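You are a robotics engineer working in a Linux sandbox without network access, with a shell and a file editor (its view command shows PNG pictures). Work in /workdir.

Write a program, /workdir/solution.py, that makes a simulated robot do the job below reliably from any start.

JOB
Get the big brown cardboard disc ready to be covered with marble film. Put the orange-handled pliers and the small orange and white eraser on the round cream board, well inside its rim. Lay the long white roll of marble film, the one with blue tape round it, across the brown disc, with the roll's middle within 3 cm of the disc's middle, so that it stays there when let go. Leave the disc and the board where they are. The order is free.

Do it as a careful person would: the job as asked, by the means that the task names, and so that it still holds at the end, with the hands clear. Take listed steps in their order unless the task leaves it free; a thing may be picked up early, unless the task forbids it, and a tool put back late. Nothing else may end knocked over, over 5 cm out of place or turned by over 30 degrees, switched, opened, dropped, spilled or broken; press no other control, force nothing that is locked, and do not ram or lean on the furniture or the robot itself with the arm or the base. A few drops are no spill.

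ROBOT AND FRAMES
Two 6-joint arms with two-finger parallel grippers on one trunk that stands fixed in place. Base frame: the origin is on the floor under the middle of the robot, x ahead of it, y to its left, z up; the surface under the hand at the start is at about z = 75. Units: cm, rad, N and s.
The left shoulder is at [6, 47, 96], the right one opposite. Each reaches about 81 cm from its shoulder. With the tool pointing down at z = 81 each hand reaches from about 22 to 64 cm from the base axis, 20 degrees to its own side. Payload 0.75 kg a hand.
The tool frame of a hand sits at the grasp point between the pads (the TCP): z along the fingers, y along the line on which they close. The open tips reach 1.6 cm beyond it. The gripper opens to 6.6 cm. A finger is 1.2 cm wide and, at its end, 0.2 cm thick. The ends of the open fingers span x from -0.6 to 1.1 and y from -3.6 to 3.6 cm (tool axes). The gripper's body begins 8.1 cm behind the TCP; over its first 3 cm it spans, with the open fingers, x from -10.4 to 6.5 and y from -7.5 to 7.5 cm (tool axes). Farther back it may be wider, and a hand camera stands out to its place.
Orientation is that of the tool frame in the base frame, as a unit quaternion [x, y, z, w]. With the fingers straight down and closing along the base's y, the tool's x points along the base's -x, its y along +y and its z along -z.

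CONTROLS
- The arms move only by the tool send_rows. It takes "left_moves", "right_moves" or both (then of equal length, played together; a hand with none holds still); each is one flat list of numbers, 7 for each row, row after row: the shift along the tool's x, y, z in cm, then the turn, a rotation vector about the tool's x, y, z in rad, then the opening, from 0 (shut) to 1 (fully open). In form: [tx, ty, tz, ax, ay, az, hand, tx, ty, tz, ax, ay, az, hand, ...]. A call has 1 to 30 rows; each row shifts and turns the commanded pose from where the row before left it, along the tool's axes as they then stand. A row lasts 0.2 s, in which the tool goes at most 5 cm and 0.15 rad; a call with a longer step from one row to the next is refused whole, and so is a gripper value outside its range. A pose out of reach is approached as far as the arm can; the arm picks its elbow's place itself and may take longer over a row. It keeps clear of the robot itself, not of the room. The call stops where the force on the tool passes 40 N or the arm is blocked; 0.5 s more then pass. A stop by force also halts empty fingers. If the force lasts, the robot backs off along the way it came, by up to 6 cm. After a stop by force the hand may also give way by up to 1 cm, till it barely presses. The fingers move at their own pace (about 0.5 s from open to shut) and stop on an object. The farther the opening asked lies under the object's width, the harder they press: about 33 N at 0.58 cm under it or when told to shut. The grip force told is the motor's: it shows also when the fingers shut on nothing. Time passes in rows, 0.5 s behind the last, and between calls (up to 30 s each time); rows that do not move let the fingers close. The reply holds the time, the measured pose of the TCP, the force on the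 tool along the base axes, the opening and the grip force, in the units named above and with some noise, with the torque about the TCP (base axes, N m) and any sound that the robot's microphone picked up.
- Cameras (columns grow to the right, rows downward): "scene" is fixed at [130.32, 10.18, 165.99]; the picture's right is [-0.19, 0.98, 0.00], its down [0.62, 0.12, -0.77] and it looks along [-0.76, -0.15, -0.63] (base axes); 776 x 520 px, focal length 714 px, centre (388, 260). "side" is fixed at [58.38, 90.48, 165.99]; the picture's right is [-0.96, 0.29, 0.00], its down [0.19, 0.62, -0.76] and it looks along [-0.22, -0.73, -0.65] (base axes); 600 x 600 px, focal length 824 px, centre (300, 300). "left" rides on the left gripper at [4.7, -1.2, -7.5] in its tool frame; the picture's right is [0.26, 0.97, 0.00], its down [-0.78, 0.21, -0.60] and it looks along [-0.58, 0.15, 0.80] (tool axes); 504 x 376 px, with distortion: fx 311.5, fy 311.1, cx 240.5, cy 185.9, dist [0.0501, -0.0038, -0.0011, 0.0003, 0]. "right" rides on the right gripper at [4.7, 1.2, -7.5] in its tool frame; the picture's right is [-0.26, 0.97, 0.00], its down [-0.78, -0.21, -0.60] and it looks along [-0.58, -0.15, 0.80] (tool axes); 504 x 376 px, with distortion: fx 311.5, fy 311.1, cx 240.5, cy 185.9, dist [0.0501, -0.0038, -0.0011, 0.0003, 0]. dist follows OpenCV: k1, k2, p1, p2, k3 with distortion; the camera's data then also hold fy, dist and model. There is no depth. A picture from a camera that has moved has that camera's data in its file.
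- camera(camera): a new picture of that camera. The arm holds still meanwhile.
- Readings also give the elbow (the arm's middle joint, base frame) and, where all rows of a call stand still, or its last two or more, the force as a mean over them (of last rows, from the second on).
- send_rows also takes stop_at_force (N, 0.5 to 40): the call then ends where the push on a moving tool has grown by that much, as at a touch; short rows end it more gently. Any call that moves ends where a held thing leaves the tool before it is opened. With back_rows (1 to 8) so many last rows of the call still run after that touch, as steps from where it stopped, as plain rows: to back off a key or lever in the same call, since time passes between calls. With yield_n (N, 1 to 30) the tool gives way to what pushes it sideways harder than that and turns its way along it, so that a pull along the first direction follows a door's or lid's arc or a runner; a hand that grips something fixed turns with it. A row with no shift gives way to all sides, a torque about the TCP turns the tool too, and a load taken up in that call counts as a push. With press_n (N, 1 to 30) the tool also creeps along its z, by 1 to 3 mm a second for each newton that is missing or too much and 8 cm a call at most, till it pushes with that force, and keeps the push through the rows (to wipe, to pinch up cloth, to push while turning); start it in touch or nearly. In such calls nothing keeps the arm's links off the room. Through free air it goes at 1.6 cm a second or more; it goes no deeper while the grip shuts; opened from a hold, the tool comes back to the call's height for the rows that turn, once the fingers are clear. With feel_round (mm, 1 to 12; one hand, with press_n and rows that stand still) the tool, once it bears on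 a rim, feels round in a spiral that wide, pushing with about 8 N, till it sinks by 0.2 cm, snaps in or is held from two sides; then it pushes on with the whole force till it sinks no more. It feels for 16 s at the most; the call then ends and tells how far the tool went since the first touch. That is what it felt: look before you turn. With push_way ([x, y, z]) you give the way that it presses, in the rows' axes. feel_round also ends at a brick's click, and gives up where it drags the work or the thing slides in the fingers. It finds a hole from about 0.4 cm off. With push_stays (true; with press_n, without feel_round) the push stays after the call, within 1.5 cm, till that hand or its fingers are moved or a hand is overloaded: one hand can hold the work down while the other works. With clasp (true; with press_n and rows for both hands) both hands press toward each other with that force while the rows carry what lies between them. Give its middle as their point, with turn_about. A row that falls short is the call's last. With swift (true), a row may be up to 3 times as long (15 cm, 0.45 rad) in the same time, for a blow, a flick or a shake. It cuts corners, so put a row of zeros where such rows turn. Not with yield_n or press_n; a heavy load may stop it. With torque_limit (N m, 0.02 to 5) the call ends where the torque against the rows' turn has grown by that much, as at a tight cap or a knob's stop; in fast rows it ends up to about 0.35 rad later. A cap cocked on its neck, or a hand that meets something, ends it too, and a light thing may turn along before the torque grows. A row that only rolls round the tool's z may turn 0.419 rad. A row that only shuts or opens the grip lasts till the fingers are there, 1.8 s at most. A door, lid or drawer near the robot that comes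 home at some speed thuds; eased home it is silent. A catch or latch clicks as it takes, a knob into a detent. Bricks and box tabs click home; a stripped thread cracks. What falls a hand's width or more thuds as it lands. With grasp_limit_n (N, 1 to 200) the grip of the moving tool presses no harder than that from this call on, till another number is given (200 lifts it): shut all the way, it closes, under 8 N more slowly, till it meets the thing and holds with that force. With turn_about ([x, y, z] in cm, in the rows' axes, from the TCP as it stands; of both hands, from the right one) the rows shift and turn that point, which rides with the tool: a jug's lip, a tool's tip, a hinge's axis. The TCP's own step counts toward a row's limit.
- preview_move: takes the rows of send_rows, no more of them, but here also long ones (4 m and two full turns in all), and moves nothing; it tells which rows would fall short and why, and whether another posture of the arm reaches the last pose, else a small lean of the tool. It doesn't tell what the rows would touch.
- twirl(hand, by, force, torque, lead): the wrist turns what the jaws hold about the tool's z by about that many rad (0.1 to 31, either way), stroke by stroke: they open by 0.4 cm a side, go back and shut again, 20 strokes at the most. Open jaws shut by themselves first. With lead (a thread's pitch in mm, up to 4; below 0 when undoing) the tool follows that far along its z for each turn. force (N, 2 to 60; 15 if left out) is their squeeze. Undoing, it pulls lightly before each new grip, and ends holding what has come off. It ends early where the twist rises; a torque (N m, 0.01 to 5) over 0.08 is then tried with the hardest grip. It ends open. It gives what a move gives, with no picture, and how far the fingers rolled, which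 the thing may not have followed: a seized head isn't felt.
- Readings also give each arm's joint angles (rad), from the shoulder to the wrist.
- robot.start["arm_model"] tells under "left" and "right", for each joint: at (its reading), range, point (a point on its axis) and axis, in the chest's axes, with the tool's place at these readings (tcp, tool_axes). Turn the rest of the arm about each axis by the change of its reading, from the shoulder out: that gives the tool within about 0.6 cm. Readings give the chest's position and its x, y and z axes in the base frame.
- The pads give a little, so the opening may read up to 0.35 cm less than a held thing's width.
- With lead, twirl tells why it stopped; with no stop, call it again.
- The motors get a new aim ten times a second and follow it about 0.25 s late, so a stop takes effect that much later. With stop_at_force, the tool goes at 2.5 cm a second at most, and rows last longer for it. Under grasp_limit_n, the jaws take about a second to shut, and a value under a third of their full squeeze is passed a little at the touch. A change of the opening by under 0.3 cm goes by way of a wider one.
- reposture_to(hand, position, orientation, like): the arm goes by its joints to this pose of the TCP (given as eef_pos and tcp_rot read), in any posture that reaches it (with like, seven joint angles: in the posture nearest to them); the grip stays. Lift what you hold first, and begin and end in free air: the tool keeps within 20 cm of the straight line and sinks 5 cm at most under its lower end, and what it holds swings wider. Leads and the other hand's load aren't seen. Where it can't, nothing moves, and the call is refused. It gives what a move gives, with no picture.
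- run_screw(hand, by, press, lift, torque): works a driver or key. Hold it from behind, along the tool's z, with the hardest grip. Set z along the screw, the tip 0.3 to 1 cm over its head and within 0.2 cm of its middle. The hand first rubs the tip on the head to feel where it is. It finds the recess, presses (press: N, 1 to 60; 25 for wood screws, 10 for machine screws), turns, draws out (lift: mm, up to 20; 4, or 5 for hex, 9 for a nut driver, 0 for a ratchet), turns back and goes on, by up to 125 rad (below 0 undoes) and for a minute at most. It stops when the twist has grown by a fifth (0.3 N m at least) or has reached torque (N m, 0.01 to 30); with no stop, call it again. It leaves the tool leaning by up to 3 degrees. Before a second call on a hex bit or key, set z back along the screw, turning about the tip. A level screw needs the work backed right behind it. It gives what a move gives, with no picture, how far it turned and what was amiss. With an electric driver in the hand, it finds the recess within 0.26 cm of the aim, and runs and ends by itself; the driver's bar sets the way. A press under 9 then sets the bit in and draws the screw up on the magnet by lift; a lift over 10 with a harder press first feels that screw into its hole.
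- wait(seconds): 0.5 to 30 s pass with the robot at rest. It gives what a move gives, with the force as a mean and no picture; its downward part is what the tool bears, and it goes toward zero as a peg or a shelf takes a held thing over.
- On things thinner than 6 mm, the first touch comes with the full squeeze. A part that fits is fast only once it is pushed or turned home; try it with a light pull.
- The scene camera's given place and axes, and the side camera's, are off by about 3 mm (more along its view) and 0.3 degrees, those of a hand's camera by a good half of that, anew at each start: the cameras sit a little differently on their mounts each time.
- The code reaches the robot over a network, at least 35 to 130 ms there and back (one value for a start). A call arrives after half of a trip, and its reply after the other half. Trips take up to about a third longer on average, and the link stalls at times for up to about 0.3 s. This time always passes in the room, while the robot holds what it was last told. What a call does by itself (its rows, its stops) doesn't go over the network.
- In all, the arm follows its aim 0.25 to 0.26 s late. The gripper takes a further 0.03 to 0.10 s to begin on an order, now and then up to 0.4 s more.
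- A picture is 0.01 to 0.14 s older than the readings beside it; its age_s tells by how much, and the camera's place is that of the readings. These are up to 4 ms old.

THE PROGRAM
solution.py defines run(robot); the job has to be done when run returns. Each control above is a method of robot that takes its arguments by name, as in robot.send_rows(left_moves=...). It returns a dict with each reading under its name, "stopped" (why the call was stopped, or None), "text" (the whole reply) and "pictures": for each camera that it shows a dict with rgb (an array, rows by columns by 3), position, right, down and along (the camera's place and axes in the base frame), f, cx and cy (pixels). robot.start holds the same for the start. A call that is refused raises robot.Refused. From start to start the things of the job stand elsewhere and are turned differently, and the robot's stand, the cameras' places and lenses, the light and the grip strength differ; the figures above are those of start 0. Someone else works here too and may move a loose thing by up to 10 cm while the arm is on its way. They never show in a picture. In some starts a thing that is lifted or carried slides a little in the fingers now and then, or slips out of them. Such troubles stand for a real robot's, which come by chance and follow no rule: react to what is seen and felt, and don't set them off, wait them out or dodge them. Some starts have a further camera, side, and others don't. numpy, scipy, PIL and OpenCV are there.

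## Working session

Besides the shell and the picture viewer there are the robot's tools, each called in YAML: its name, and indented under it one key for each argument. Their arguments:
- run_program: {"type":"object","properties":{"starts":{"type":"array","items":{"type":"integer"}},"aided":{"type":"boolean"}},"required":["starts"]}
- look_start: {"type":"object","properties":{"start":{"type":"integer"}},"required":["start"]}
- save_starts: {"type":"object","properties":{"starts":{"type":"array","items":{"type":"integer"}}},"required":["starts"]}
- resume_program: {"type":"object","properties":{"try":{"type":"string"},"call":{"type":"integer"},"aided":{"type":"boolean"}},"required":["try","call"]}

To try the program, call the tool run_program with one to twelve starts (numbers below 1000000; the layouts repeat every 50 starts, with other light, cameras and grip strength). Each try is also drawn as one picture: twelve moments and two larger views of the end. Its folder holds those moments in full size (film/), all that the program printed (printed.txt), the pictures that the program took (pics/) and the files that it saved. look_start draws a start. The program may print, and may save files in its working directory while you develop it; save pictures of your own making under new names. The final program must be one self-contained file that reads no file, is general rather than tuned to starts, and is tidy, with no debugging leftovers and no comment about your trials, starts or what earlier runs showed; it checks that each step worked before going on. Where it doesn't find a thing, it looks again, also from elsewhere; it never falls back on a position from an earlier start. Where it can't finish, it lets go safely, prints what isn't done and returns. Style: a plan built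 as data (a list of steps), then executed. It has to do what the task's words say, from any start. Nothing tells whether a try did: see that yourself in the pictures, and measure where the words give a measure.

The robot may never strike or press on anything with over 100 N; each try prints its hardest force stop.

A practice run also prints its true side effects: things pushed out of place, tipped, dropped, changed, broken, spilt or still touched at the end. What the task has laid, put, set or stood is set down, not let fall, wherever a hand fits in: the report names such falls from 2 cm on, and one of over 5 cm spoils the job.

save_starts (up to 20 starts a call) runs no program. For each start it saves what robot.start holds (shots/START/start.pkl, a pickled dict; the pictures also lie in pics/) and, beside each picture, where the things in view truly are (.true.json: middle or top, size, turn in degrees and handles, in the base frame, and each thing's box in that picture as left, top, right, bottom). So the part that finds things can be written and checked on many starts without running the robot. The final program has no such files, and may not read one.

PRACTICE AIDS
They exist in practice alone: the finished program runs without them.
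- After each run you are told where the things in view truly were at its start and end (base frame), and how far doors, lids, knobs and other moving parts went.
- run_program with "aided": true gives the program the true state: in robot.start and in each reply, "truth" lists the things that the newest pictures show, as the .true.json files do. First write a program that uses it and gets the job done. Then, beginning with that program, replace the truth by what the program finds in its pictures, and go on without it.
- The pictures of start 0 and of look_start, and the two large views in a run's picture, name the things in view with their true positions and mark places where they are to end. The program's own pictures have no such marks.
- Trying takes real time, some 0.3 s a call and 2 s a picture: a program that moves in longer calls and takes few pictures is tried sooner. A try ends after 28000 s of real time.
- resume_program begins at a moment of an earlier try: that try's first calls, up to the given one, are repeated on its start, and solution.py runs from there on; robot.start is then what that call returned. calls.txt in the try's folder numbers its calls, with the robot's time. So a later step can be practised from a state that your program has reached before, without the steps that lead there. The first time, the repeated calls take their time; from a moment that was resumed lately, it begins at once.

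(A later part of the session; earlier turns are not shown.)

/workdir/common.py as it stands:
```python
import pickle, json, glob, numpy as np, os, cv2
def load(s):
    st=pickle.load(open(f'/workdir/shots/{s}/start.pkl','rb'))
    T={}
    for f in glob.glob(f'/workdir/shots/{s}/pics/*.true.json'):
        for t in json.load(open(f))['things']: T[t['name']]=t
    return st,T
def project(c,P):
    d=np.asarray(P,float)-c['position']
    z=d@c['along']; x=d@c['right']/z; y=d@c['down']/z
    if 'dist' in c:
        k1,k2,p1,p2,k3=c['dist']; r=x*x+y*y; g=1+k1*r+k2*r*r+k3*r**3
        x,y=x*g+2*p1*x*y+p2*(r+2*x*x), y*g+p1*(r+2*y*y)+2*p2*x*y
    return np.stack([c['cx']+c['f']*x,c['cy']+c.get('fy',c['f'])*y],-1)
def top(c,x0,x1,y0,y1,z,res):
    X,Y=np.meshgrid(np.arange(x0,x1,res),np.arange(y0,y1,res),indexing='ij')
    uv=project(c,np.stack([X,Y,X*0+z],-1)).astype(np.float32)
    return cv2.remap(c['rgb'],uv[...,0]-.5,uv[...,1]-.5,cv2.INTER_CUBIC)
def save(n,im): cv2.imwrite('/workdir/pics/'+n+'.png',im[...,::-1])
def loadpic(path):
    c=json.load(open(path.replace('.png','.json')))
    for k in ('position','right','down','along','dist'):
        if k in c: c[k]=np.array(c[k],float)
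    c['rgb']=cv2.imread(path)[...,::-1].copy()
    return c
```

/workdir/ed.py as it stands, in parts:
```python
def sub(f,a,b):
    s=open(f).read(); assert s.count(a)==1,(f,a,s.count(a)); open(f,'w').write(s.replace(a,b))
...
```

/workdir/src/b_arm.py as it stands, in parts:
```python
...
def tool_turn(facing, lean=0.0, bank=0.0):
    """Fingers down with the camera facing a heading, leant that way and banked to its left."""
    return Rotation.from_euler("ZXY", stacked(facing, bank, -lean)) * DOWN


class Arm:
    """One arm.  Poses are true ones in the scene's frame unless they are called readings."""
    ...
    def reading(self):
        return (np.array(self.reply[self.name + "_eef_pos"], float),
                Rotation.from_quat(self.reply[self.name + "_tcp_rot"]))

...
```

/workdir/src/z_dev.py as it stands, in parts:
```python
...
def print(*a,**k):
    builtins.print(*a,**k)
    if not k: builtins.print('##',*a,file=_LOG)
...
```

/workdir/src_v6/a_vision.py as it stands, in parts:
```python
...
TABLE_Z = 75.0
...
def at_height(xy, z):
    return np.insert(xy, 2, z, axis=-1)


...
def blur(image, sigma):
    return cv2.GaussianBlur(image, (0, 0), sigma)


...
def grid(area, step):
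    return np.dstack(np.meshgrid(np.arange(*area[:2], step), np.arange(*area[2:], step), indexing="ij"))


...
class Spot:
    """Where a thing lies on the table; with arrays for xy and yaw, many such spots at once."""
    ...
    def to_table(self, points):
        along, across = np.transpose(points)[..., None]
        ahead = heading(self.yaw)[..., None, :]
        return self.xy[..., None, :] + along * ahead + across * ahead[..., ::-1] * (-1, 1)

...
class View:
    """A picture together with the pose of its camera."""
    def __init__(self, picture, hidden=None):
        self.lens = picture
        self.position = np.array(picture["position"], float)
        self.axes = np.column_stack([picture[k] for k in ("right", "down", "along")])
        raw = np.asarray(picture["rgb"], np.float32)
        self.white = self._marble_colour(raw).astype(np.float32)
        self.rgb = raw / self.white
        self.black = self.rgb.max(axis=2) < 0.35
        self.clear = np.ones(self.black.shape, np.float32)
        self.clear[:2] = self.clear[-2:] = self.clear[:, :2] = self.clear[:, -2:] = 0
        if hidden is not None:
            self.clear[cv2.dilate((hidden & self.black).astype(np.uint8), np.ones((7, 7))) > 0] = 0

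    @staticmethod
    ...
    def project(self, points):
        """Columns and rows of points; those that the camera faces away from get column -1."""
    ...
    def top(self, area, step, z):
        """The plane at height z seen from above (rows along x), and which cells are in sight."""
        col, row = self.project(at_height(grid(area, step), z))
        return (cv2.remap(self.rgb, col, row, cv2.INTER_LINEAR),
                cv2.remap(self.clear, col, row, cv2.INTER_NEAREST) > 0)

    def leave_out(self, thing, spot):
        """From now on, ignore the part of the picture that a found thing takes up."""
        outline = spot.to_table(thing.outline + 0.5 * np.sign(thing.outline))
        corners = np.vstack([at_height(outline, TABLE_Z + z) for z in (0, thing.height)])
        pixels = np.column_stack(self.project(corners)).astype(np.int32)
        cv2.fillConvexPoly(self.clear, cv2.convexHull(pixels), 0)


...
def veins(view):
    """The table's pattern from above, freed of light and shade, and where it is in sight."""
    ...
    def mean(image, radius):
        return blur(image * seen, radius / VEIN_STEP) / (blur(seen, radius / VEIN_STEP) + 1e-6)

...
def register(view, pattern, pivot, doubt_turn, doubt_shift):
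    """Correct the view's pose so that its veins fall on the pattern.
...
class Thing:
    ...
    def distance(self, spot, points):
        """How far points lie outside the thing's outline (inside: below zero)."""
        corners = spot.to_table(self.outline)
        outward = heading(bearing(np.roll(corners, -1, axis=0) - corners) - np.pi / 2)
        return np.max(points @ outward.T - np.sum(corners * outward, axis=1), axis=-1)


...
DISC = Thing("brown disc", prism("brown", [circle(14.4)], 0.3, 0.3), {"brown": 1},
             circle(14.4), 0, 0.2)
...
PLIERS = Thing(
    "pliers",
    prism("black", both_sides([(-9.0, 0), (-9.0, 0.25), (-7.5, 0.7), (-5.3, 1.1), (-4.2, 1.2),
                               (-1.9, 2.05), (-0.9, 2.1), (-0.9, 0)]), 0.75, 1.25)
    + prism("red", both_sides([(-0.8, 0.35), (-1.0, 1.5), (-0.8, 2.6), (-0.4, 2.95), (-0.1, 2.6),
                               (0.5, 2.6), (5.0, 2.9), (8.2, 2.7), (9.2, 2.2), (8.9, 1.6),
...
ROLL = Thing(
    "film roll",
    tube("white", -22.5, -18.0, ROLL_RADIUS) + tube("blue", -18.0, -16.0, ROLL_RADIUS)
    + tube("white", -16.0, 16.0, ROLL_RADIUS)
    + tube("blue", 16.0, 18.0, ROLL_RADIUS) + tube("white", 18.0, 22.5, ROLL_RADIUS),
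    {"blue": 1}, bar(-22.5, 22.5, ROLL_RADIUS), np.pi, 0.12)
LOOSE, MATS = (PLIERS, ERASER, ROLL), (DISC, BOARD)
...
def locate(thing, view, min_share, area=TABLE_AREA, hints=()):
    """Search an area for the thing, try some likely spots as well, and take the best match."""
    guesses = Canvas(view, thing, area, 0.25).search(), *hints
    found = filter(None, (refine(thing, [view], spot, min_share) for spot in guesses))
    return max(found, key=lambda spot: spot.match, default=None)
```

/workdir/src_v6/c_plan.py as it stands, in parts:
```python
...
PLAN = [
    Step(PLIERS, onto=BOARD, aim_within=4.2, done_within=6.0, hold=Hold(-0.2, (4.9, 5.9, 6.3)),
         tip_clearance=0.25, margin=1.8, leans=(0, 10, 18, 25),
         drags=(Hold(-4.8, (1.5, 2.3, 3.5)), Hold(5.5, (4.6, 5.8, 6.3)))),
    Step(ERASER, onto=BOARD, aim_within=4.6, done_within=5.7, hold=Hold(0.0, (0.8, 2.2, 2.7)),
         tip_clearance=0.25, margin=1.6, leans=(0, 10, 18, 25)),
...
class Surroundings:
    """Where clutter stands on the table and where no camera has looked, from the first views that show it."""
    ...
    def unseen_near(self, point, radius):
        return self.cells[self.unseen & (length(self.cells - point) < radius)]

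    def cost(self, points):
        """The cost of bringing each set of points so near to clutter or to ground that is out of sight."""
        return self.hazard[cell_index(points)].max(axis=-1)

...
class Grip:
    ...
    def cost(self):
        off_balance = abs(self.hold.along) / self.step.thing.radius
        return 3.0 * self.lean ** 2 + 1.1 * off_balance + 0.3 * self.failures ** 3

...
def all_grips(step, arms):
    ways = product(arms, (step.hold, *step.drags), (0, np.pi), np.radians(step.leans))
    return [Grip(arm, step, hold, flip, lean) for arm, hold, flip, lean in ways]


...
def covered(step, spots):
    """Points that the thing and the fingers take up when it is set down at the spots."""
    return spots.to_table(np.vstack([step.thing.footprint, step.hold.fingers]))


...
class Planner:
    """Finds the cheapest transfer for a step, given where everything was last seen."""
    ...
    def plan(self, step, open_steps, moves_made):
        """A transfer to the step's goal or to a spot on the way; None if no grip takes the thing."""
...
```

View /workdir/pics/haz.png

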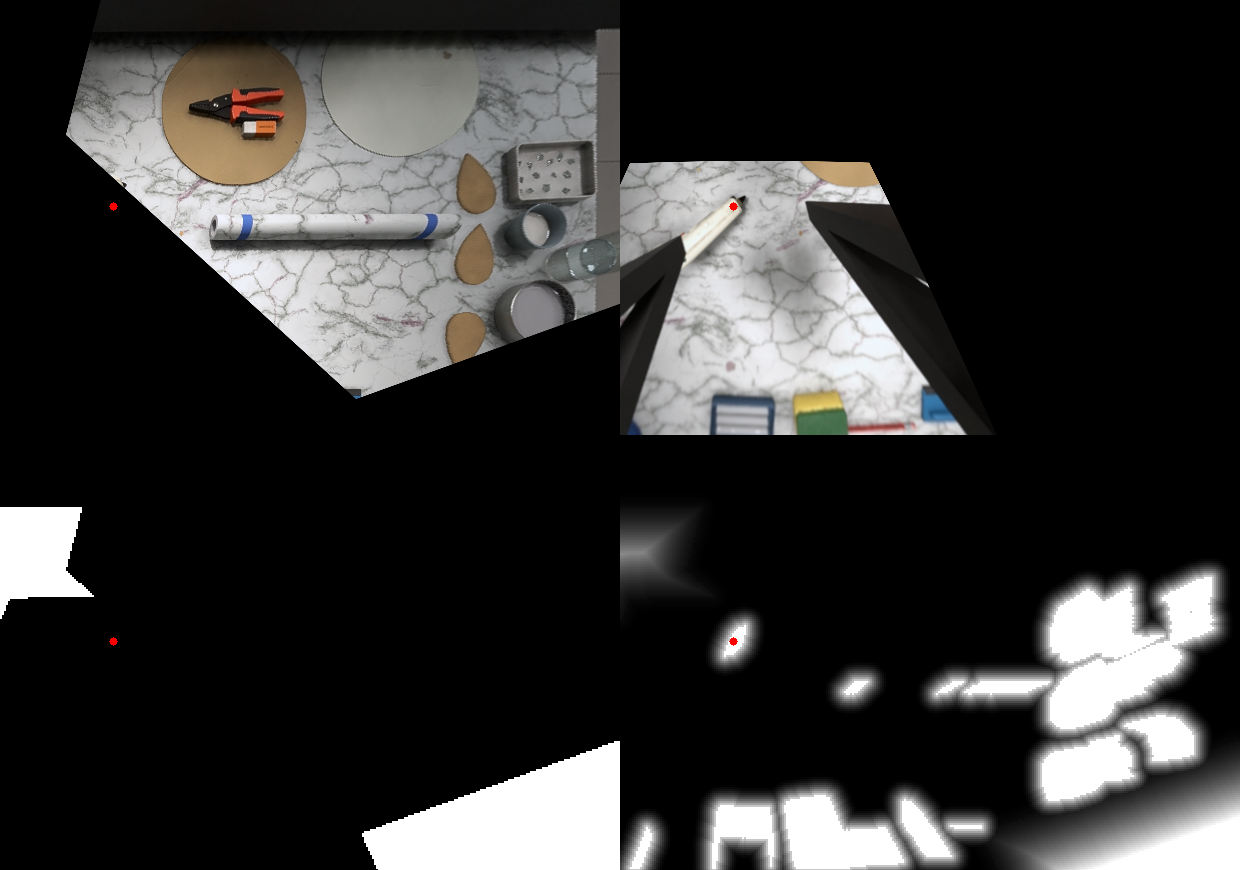

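```bash
cd /workdir && cat > t_44.py <<'E'
import sys,glob
exec(''.join(open('src/'+f).read() for f in ('a_vision.py','b_arm.py','c_plan.py')))
from common import load,save,loadpic
d='runs/025_start44'
class Rb: pass
rb=Rb(); rb.start=load(44)[0]; arms=[Arm(rb,'left'),Arm(rb,'right')]
for n in ('004','168','202'):
    scene=View(loadpic(f'{d}/pics/{n}_scene.png')); P={}
    for group in (LOOSE,MATS):
        for t in group: P[t]=locate(t,scene,0.15 if t in MATS else 0.6)
        for t in group: scene.leave_out(t,P[t])
    if n=='004':
        pat=veins(scene)[0]
        v=View(loadpic(f'{d}/pics/007_right.png'),View(loadpic(f'{d}/pics/000_right.png')).black); register(v,pat,v.position,0.05,1.0)
    S=Surroundings([scene,v],P)
    sp=Spot(np.array([[50.9,-17.1]]),np.radians([90.]))
    print(n,P[ROLL],'cost at relay',S.cost(covered(PLAN[2],sp)),'at start',S.cost(P[ROLL].to_table(ROLL.footprint)))
    if n!='004':
        pl=Planner(arms,{q:all_grips(q,arms) for q in PLAN},P,S); tr=pl.plan(PLAN[2],PLAN[2:],0); print(tr.grip.arm.name,tr.grip.hold.along,*tr.route)
rgb,seen=v.top((35,70,-62,-20),0.4,75); bright=rgb.max(2); yel=blur(rgb[...,1]-1.07*rgb[...,2],1.0)>0
o=np.dstack([bright<0.3,rgb.min(2)<0.62*bright,yel])*seen[...,None]*255
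raw=loadpic(f'{d}/pics/007_right.png')['rgb']; print(v.white)
big=lambda a:cv2.resize(np.uint8(np.clip(a,0,255)),(454,376),interpolation=cv2.INTER_NEAREST)
save('o44',np.hstack([raw,big(rgb*200*seen[...,None]),big(o)]))
E
python3 t_44.py
```

```text
004 (54.6, 2.5) at 90 deg cost at relay [32.981792] at start 16.60247
168 (54.6, 2.5) at 90 deg cost at relay [32.981792] at start 16.60247
right -13 (54.6, 2.5) at 90 deg (51.7, -3.3) at 90 deg (48.9, -9.1) at 90 deg
202 (56.2, -2.5) at 90 deg cost at relay [32.981792] at start 0.01113924
right -18 (56.2, -2.5) at 90 deg (53.5, -4.8) at 85 deg (50.9, -7.1) at 80 deg
[212.51898 206.      189.67073]
```

View /workdir/pics/o44.png

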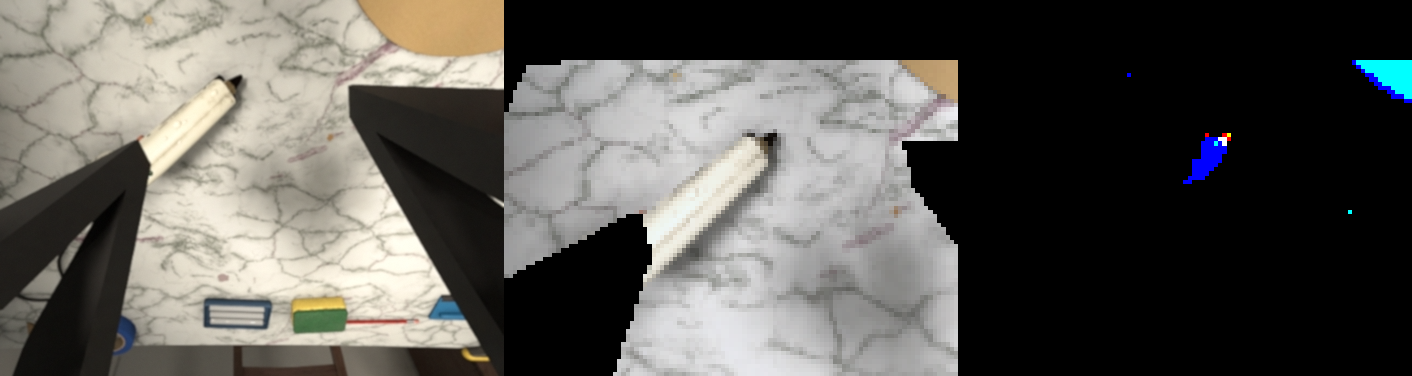

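```bash
cd /workdir && python3 - <<'E'
s=open('t_44.py').read()
s=s.replace("register(v,pat,v.position,0.05,1.0)\n","register(v,pat,v.position,0.05,1.0)\n        for t in P:\n            c=v.clear.mean(); v.leave_out(t,P[t]); print(t.name,'clear %.2f -> %.2f'%(c,v.clear.mean()))\n")
open('t_44b.py','w').write(s)
E
python3 t_44b.py
```

```text
pliers clear 0.70 -> 0.64
eraser clear 0.64 -> 0.57
film roll clear 0.57 -> 0.53
brown disc clear 0.53 -> 0.42
cream board clear 0.42 -> 0.42
004 (54.6, 2.5) at 90 deg cost at relay [2.349871] at start 16.60247
168 (54.6, 2.5) at 90 deg cost at relay [2.349871] at start 16.60247
right -13 (54.6, 2.5) at 90 deg (48.8, -7.6) at 90 deg (50.9, -19.1) at 90 deg
202 (56.2, -2.5) at 90 deg cost at relay [0.] at start 0.01113924
right -18 (56.2, -2.5) at 90 deg (53.5, -10.8) at 90 deg (50.9, -19.1) at 90 deg
[212.51898 206.      189.67073]
```

View /workdir/pics/o44.png

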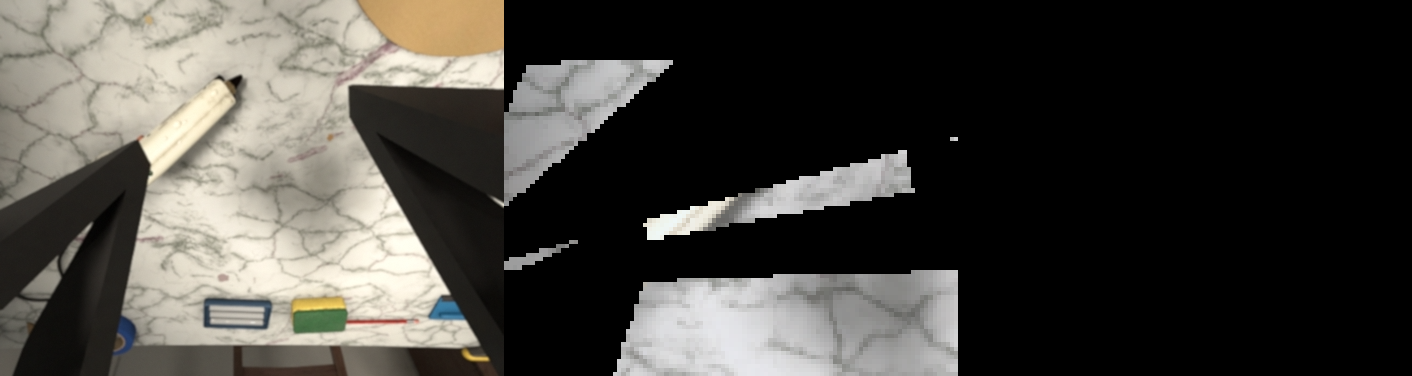

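```bash
cd /workdir && python3 - <<'E'
from ed import *
sub(A,'''        outline = spot.to_table(thing.outline + 0.5 * np.sign(thing.outline))
        corners = np.vstack([at_height(outline, TABLE_Z + z) for z in (0, thing.height)])
        pixels = np.column_stack(self.project(corners)).astype(np.int32)
        cv2.fillConvexPoly(self.clear, cv2.convexHull(pixels), 0)
''','''        ground = spot.to_table(thing.footprint + 0.5 * np.sign(thing.footprint))
        points = np.vstack([at_height(ground, TABLE_Z + z) for z in (0, thing.height)])
        pixels = np.column_stack(self.project(points))
        pixels = pixels[pixels[:, 0] != -1]
        if len(pixels):
            cv2.fillConvexPoly(self.clear, cv2.convexHull(pixels.astype(np.int32)), 0)
''')
sub(A,'''            self.clear[cv2.dilate((hidden & self.black).astype(np.uint8), np.ones((7, 7))) > 0] = 0
''','''            fingers = cv2.dilate((hidden & self.black).astype(np.uint8), np.ones((7, 7))) > 0
            self.clear[fingers] = self.rgb[fingers] = 0
''')
E
cat > t_gun.py <<'E'
import sys,glob,re,json,os
exec(''.join(open('src/'+f).read() for f in ('a_vision.py','b_arm.py','c_plan.py')))
from common import load,save,loadpic
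from multiprocessing import Pool
def one(d):
    s=int(d.split('start')[1]); names=sorted(os.path.basename(f)[:-4] for f in glob.glob(d+'/pics/*.png') if not os.path.basename(f).startswith('000'))
    if not names or 'scene' not in names[0]: return None
    scene=View(loadpic(f'{d}/pics/{names[0]}.png')); P={}
    for group in (LOOSE,MATS):
        for t in group:
            q=locate(t,scene,0.15 if t in MATS else 0.6)
            if q: P[t]=q
        for t in group:
            if t in P: scene.leave_out(t,P[t])
    if DISC not in P or PLIERS not in P: return None
    views=[scene]; S=Surroundings(views,P)
    if len(S.unseen_near(P[DISC].xy,ROLL.radius+9)):
        n=[n for n in names if 'left' in n or 'right' in n][0]
        v=View(loadpic(f'{d}/pics/{n}.png'),View(loadpic(f'{d}/pics/000_{n[4:]}.png')).black); register(v,veins(scene)[0],v.position,0.05,1.0)
        for t in P: v.leave_out(t,P[t])
        views.append(v); S=Surroundings(views,P)
    yaw=np.round(P[PLIERS].yaw/(np.pi/4))*np.pi/4-np.pi/2
    gun=Spot(P[DISC].xy,yaw).to_table(np.array([(16.3,-21.3),(18.3,-24.3),(20.2,-27.3),(22.1,-30.4)]))
    c=[float(S.cost(p[None])) for p in gun]
    roll=float(S.cost(P[ROLL].to_table(ROLL.footprint))) if ROLL in P else -1
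    return s,len(views),np.round(c).astype(int).tolist(),round(roll,1),d
if __name__=='__main__':
    D={int(d.split('start')[1]):d for d in sorted(glob.glob('runs/0[12]*_start*')) if int(d[5:8])>=16}
    with Pool(2) as p: R=[r for r in p.map(one,list(D.values())) if r]
    print(len(R),'runs;',sum(r[1]>1 for r in R),'with an overview')
    for r in sorted(R,key=lambda r:min(r[2][:2]))[:14]: print(r)
    print('false clutter at the roll:',[(r[0],r[3]) for r in R if r[3]>3])
E
timeout 560 python3 t_gun.py
```

```text
70 runs; 23 with an overview
(46, 1, [0, 0, 0, 0], 0.0, 'runs/025_start46')
(122, 1, [10, 31, 11, 0], 0.1, 'runs/018_start122')
(102, 2, [11, 42, 28, 15], 7.9, 'runs/024_start102')
(105, 2, [11, 38, 17, 2], 0.0, 'runs/022_start105')
(130, 2, [14, 35, 29, 17], 0.0, 'runs/021_start130')
(120, 1, [14, 42, 24, 14], 0.0, 'runs/023_start120')
(61, 2, [14, 48, 29, 15], 1.5, 'runs/023_start61')
(131, 2, [14, 38, 25, 17], 0.0, 'runs/024_start131')
(40, 2, [14, 38, 31, 24], 16.6, 'runs/025_start40')
(49, 2, [14, 39, 29, 25], 7.9, 'runs/025_start49')
(67, 1, [15, 42, 14, 8], 13.5, 'runs/021_start67')
(50, 1, [17, 42, 24, 17], 0.4, 'runs/017_start50')
(54, 1, [17, 42, 24, 17], 0.0, 'runs/017_start54')
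(62, 2, [17, 42, 17, 11], 4.4, 'runs/018_start62')
false clutter at the roll: [(51, 15.3), (53, 3.7), (137, 13.5), (57, 16.6), (58, 6.2), (60, 13.5), (62, 4.4), (63, 13.5), (69, 10.8), (77, 7.9), (100, 7.4), (118, 13.5), (119, 10.8), (67, 13.5), (102, 7.9), (108, 13.5), (109, 6.2), (123, 13.0), (124, 10.8), (134, 13.5), (40, 16.6), (44, 16.6), (45, 13.5), (49, 7.9)]
```

```bash
cd /workdir && cp solution.py solution_v6_clean.py && cat > src/x_exp4.py <<'E'


def run(robot):
    arm = Arm(robot, "right")
    p0, R0 = arm.reading()
    first = True
    for facing, lean, bank, gap in [(90,0,0,5.6),(90,0,0,4.2),(90,0,10,5.6),(90,0,20,5.6),(90,0,30,5.6),(90,0,-20,5.6),
                                    (45,0,0,6.6),(45,-10,0,6.6),(45,-20,0,6.6),(45,-30,0,6.6),(0,0,0,6.6),(0,-20,0,6.6),(0,15,0,6.6)]:
        R = tool_turn(*np.radians([facing, lean, bank]))
        P = [np.array([34., -36, 90]), np.array([30., -36, 77])] + [np.array([29.0 - 0.4 * k, -36, 77]) for k in range(28)]
        rows = [[*R0.inv().apply(P[0] - p0), *(R0.inv() * R).as_rotvec(), gap / 6.6]]
        rows += [[*R.inv().apply(b - a), 0, 0, 0, gap / 6.6] for a, b in zip(P, P[1:])]
        r = robot.preview_move(right_moves=[float(v) for row in rows for v in row])
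        print(facing, lean, bank, gap, '->', r["text"][:420 if first else 260].replace("\n", " "))
        first = False
E
cat src/a_vision.py src/b_arm.py src/x_exp4.py > solution.py
python3 - <<'E'
import sys; sys.path.insert(0,'/workdir')
from common import *
ims=[]
for s,cam in ((46,'scene'),(22,'scene'),(0,'scene'),(33,'scene')):
    st,T=load(s); c=st['pictures'][cam]
    Y,Z=np.meshgrid(np.arange(-60,10,0.08),np.arange(88,72,-0.08))
    uv=project(c,np.stack([Y*0+18.3,Y,Z],-1)).astype(np.float32)
    im=cv2.remap(c['rgb'],uv[...,0]-.5,uv[...,1]-.5,cv2.INTER_CUBIC)
    im=np.uint8(255*(im/255.)**0.5)
    for z in range(73,88):
        r=int((88-z)/0.08); cv2.line(im,(0,r),(25,r),(255,0,0),1); cv2.putText(im,str(z),(28,r+4),0,0.35,(255,255,0),1); cv2.line(im,(430,r),(440,r),(255,0,0),1)
    ims.append(im)
save('plate',np.vstack(ims))
E
```

```text
(no output)
```

View /workdir/pics/plate.png

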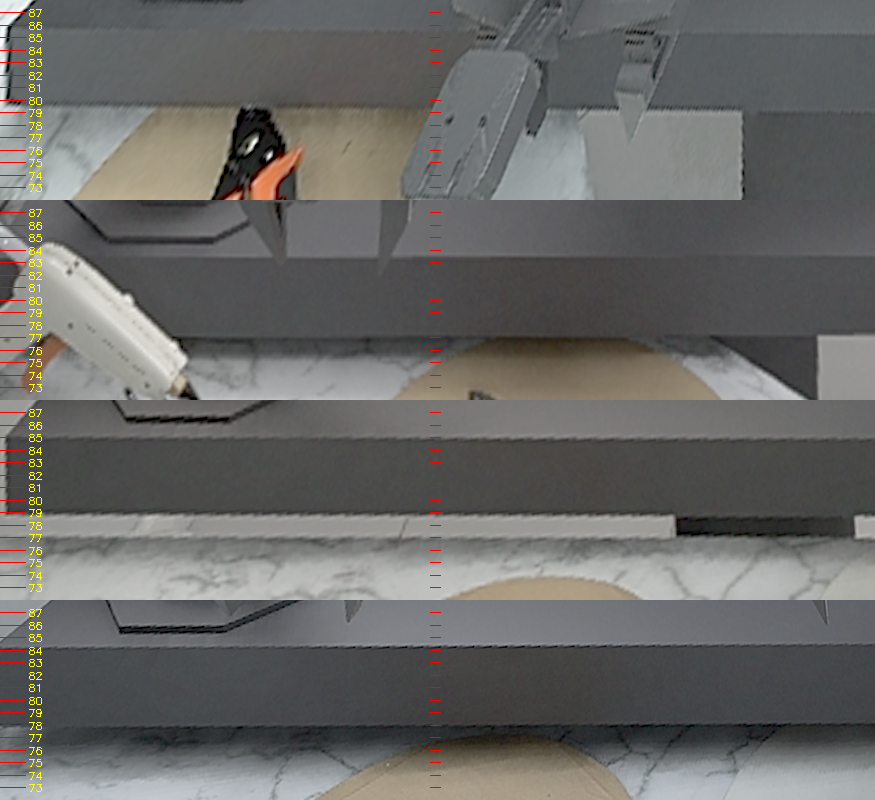

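run_program:
  starts: [46]

```text
start 46: the program ran to its end; ended at 1 s after 13 calls; force stops 0; side effects: none; picture: runs/027_start46/film.png
truly, at the start (base frame, cm): eraser middle [28.2, -35.9, 75.9], turned -135.0 degrees; cream board top [42.7, -13.4, 75.2], turned 136.0 degrees; pliers middle [21.3, -35.4, 76.0], turned -135.0 degrees; taped marble film roll middle [44.6, -48.7, 77.1], turned -135.0 degrees; brown cardboard disc top [21.9, -36.1, 75.3], turned -135.0 degrees; cream board disc middle [41.3, -11.9, 75.1], turned 136.0 degrees; pliers handle middle [24.5, -35.7, 76.0], turned to -0.0 degrees (shut 0.0, open 22.0); cardboard disc middle [21.9, -36.0, 75.2], turned -135.0 degrees; glue gun stand middle [17.7, -66.1, 76.6], turned to -0.0 degrees (shut 0.0, open 135.0); plain cardboard petal middle [65.6, -12.6, 75.1], turned -121.0 degrees; glue gun middle [16.0, -73.2, 77.8], turned 79.0 degrees; loaded glue stick middle [15.3, -77.1, 86.8], turned 79.0 degrees; mirror piece middle [69.2, -4.3, 75.5], turned -46.0 degrees
truly, at the end (base frame, cm): eraser middle [28.2, -35.9, 75.9], turned -135.0 degrees; cream board top [42.7, -13.4, 75.2], turned 136.0 degrees; pliers middle [21.3, -35.4, 76.0], turned -135.0 degrees; taped marble film roll middle [44.6, -48.7, 77.1], turned -135.0 degrees; brown cardboard disc top [21.9, -36.1, 75.3], turned -135.0 degrees; cream board disc middle [41.3, -11.9, 75.1], turned 136.0 degrees; pliers handle middle [24.5, -35.7, 76.0], turned to -0.0 degrees (shut 0.0, open 22.0); cardboard disc middle [21.9, -36.0, 75.2], turned -135.0 degrees; glue gun stand middle [17.7, -66.1, 76.6], turned to -0.0 degrees (shut 0.0, open 135.0); plain cardboard petal middle [65.6,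 -12.6, 75.1], turned -121.0 degrees; glue gun middle [16.0, -73.2, 77.8], turned 79.0 degrees; loaded glue stick middle [15.3, -77.1, 86.8], turned 79.0 degrees; mirror piece middle [69.2, -4.3, 75.5], turned -46.0 degrees
truly, parts that move: pliers handle turns from 0 (shut) to 22 (open) degrees: -0 at the start, -0 to -0 on the way, -0 at the end; glue gun stand turns from 0 (shut) to 135 (open) degrees: -0 at the start, -0 to -0 on the way, -0 at the end
28, 29, 30 (row 18: the arm would meet the robot's body; short by 0.5 cm and 0.0 rad; no clear posture reaches the last pose from here)
90 0 10 5.6 -> right hand would fall short: row 21, 22, 23, 24, 25, 26, 27, 28, 29, 30 (row 21: the arm would meet the robot's body; short by 0.6 cm and 0.0 rad; no clear posture reaches the last pose from here)
90 0 20 5.6 -> right hand would fall short: row 22, 23, 24, 25, 26, 27, 28, 29, 30 (row 22: the arm would meet the robot's body; short by 0.3 cm and 0.0 rad; no clear posture reaches the last pose from here)
90 0 30 5.6 -> right hand would fall short: row 23, 24, 25, 26, 27, 28, 29, 30 (row 23: the arm would meet the robot's body; short by 0.4 cm and 0.0 rad; no clear posture reaches the last pose from here)
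90 0 -20 5.6 -> right hand would fall short: row 7, 8, 9, 10, 11, 12, 13, 14, 15, 16, 17, 18, 19, 20, 21, 22, 23, 24, 25, 26, 27, 28, 29, 30 (row 7: the arm would meet the robot's body; short by 0.3 cm and 0.0 rad; no clear posture reaches the last pose from here)
45 0 0 6.6 -> right hand would fall short: row 18, 19, 20, 21, 22, 23, 24, 25, 26, 27, 28, 29, 30 (row 18: the arm would meet the robot's body; short by 0.6 cm and 0.0 rad; no clear posture reaches the last pose from here)
45 -10 0 6.6 -> right hand would fall short: row 19, 20, 21, 22, 23, 24, 25, 26, 27, 28, 29, 30 (row 19: the arm would meet the robot's body; short by 0.4 cm and 0.0 rad; no clear posture reaches the last pose from here)
45 -20 0 6.6 -> right hand would fall short: row 21, 22, 23, 24, 25, 26, 27, 28, 29, 30 (row 21: the arm would meet the robot's body; short by 0.6 cm and 0.0 rad; no clear posture reaches the last pose from here)
45 -30 0 6.6 -> right hand would fall short: row 23, 24, 25, 26, 27, 28, 29, 30 (row 23: the arm would meet the robot's body; short by 0.5 cm and 0.0 rad; no clear posture reaches the last pose from here)
0 0 0 6.6 -> right hand would fall short: row 26, 27, 28, 29, 30 (row 26: the arm would meet the robot's body; short by 0.4 cm and 0.0 rad; no clear posture reaches the last pose from here)
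0 -20 0 6.6 -> right hand would fall short: row 30 (row 30: the arm would meet the robot's body; short by 0.5 cm and 0.0 rad; no clear posture reaches the last pose from here)
0 15 0 6.6 -> right hand would fall short: row 12, 13, 14, 15, 16, 17, 18, 19, 20, 21, 22, 23, 24, 25, 26, 27, 28, 29, 30 (row 12: the arm would meet the robot's body; short by 0.4 cm and 0.0 rad; no clear posture reaches the last pose from here)
```

```bash
cd /workdir && cp solution_v6_clean.py solution.py; head -3 runs/027_start46/printed.txt | cut -c1-330; python3 - <<'E'
import sys; sys.path.insert(0,'/workdir')
from common import *
for s in range(50):
    st,T=load(s); print(s,np.round(st['chest position'],1),np.round(st['arm_model']['right']['point'][1],1),np.round(st['pictures']['scene']['position']),'disc',np.round(T['brown cardboard disc'].get('top',T['brown cardboard disc'].get('middle')),0) if 'brown cardboard disc' in T else '') if s in (0,22,33,46,43,1,2,3,4) else None
C=np.array([load(s)[0]['chest position'] for s in range(50)]); print(C.min(0),C.max(0))
# plate edges from all scene/side cameras: brightness step along z on the plane x = X
for s in range(0,50):
    st,T=load(s); out=[]
    for cam in ('scene','side'):
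        c=st['pictures'][cam]
        if c['position'][0]<55: continue
        Y,Z=np.meshgrid(np.arange(-40,40,0.5),np.arange(90,73,-0.1))
        uv=project(c,np.stack([Y*0+18.3,Y,Z],-1)).astype(np.float32)
        im=np.log(cv2.remap(c['rgb'],uv[...,0]-.5,uv[...,1]-.5,cv2.INTER_LINEAR).mean(2)+5)
        d=np.median(im[4:]-im[:-4],axis=1); z=Z[2:-2,0]
        slope=(c['position'][2]-80)/(c['position'][0]-18.3)
        out.append('%s slope %.2f bottom %.1f'%(cam,slope,z[np.argmax(d)]))
    if s%3==0 or s in (22,46): print(s,*out)
E
```

```text
90 0 0 5.6 -> right hand would fall short: row 18, 19, 20, 21, 22, 23, 24, 25, 26, 27, 28, 29, 30 (row 18: the arm would meet the robot's body; short by 0.5 cm and 0.0 rad; no clear posture reaches the last pose from here)
90 0 0 4.2 -> right hand would fall short: row 18, 19, 20, 21, 22, 23, 24, 25, 26, 27, 28, 29, 30 (row 18: the arm would meet the robot's body; short by 0.5 cm and 0.0 rad; no clear posture reaches the last pose from here)
90 0 10 5.6 -> right hand would fall short: row 21, 22, 23, 24, 25, 26, 27, 28, 29, 30 (row 21: the arm would meet the robot's body; short by 0.6 cm and 0.0 rad; no clear posture reaches the last pose from here)
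0 [ 0. -0. 96.] [  6. -47.   0.] [130.  10. 166.] disc [ 36. -15.  75.]
1 [ 0.  0. 96.] [  6. -47.   0.] [ 63.  64. 136.] disc [ 31. -20.  75.]
2 [ 0.  0. 96.] [  6. -47.   0.] [ 70.  33. 157.] disc [ 31. -20.  75.]
3 [-0. -0. 96.] [  6. -47.   0.] [ 79.  31. 154.] disc [ 31. -15.  75.]
4 [ 0. -0. 96.] [  6. -47.   0.] [ 95.  18. 148.] disc [ 31. -20.  75.]
22 [ 0. -0. 96.] [  6. -47.   0.] [139. -10. 163.] disc [ 29. -15.  75.]
33 [-0.  0. 96.] [  6. -47.   0.] [ 95.   5. 137.] disc [ 31. -20.  75.]
43 [ 0.  0. 96.] [  6. -47.   0.] [ 98.  32. 138.] disc [ 29. -15.  75.]
46 [-0.  0. 96.] [  6. -47.   0.] [ 84.  33. 181.] disc [ 22. -36.  75.]
[-2.000e-02 -2.000e-02  9.598e+01] [2.000e-02 2.000e-02 9.602e+01]
0 scene slope 0.77 bottom 78.8 side slope 2.15 bottom 78.3
3 scene slope 1.22 bottom 76.6
6 scene slope 1.15 bottom 75.2
9 scene slope 0.80 bottom 74.9 side slope 1.23 bottom 75.7
12 scene slope 1.07 bottom 76.7
15 scene slope 1.04 bottom 74.7 side slope 1.20 bottom 75.6
18 scene slope 1.34 bottom 79.3 side slope 1.12 bottom 77.6
21 scene slope 1.09 bottom 77.5 side slope 1.02 bottom 77.6
22 scene slope 0.68 bottom 75.7 side slope 0.75 bottom 76.3
24 scene slope 1.07 bottom 75.4
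27 side slope 0.74 bottom 77.7
30 scene slope 1.01 bottom 78.1
33 scene slope 0.75 bottom 76.5 side slope 0.73 bottom 75.3
36 scene slope 1.18 bottom 77.0 side slope 1.24 bottom 76.9
39 scene slope 1.49 bottom 77.2 side slope 1.01 bottom 77.9
42 scene slope 0.67 bottom 75.4
45 scene slope 0.83 bottom 75.1
46 scene slope 1.54 bottom 79.2 side slope 1.09 bottom 83.9
48 scene slope 0.57 bottom 77.3
```

```bash
cd /workdir && cat t_stuck.py; cat > t_sh.py <<'E'
import sys,glob,os
exec(''.join(open('src/'+f).read() for f in ('a_vision.py','b_arm.py','c_plan.py')))
from common import load,save,loadpic
ims=[]
for d in ('025_start44','025_start40','025_start45','024_start134','023_start123','021_start67'):
    f=sorted(glob.glob(f'runs/{d}/pics/*_scene.png'))[1]
    v=View(loadpic(f)); sp=locate(ROLL,v,0.5); v.leave_out(ROLL,sp)
    ar=(sp.xy[0]-10,sp.xy[0]+10,sp.xy[1]-28,sp.xy[1]+28)
    rgb,seen=v.top(ar,0.4,75); bright=rgb.max(2); yel=blur(rgb[...,1]-1.07*rgb[...,2],1.0)>0
    free=ROLL.distance(sp,grid(ar,0.4))>0.5
    o=np.dstack([bright<0.3,rgb.min(2)<0.62*bright,yel])*(seen&free)[...,None]*255
    ims.append(cv2.resize(np.uint8(np.clip(np.hstack([rgb*200,o]),0,255)),(1120,200),interpolation=cv2.INTER_NEAREST))
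save('sh',np.vstack(ims))
E
python3 t_sh.py
```

```text
import sys,time
exec(''.join(open('src/'+f).read() for f in ('a_vision.py','b_arm.py','c_plan.py')))
from common import load,save
from multiprocessing import Pool
class Rb: pass
def one(s):
    st,T=load(s); rb=Rb(); rb.start=st
    arms=[Arm(rb,'left'),Arm(rb,'right')]
    rng=np.random.default_rng(s)
    v=View(st['pictures']['scene']); P={}
    for group in (LOOSE,MATS):
        for t in group: P[t]=locate(t,v,0.4)
        for t in group: v.leave_out(t,P[t])
    hz=Surroundings([v],P); out='%2d '%s; t0=time.time()
    im=np.clip(v.top(TABLE_AREA,0.25,75)[0]*200,0,255).astype(np.uint8)
    def draw(t,sp,c): cv2.polylines(im,[np.int32((sp.to_table(t.outline)-TABLE_AREA[::2])[:,::-1]*4)],True,c,1)
    if sys.argv[3]=='p':
        P[PLIERS].xy=P[PLIERS].xy+[rng.uniform(-.2,.3),rng.uniform(3,10)]; i=0
    else:
        P[ROLL].xy=P[ROLL].xy*[0,1]+[rng.uniform(63,72),0]; i=2
        P[PLIERS].xy=P[BOARD].xy+[3,0]; P[ERASER].xy=P[BOARD].xy-[4,0]
    step=PLAN[i]; draw(step.thing,P[step.thing],(0,0,255)); out+=str(P[step.thing])
    for k in range(5):
        pl=Planner(arms,{q:all_grips(q,arms) for q in PLAN},P,hz)
        tr=pl.plan(step,PLAN[i:],k)
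        if tr is None: out+=' NONE'; break
        g=tr.grip; P[step.thing]=tr.route[-1]
        d=length(P[step.thing].xy-P[step.onto].xy)
        out+='| %s%s%s l%2.0f%s%s t%.0f m%.0f '%(step.thing.name[0],g.arm.name[0].upper(),'f' if g.flip else '',np.degrees(g.lean),' b%.0f/%.0f'%tuple(np.degrees([banking(pl.pose(g,q)[1]) for q in tr.route[:2]])) if step.max_bank else '',' a%d'%g.hold.along if g.drags else '',np.degrees(abs(wrap(tr.route[-1].yaw-tr.route[0].yaw))),length(tr.route[-1].xy-tr.route[0].xy))
        if d<=step.aim_within+.01: out+='d%.1f '%d; draw(step.thing,tr.route[2],(0,160,0)); break
        draw(step.thing,tr.route[1],(255,255,0)); draw(step.thing,tr.route[2],(255,0,255))
    cv2.putText(im,str(s),(5,20),0,0.7,(0,255,0),2)
    return out+'%.0fs'%(time.time()-t0),im[:290,40:440]
if __name__=='__main__':
    S=list(range(int(sys.argv[1]),int(sys.argv[2])))
    with Pool(2) as p: R=p.map(one,S)
    for o,_ in R: print(o)
    ims=[i for _,i in R]
    save('stuck'+sys.argv[3],np.vstack([np.hstack(ims[i:i+4]) for i in range(0,len(ims),4)]))
```

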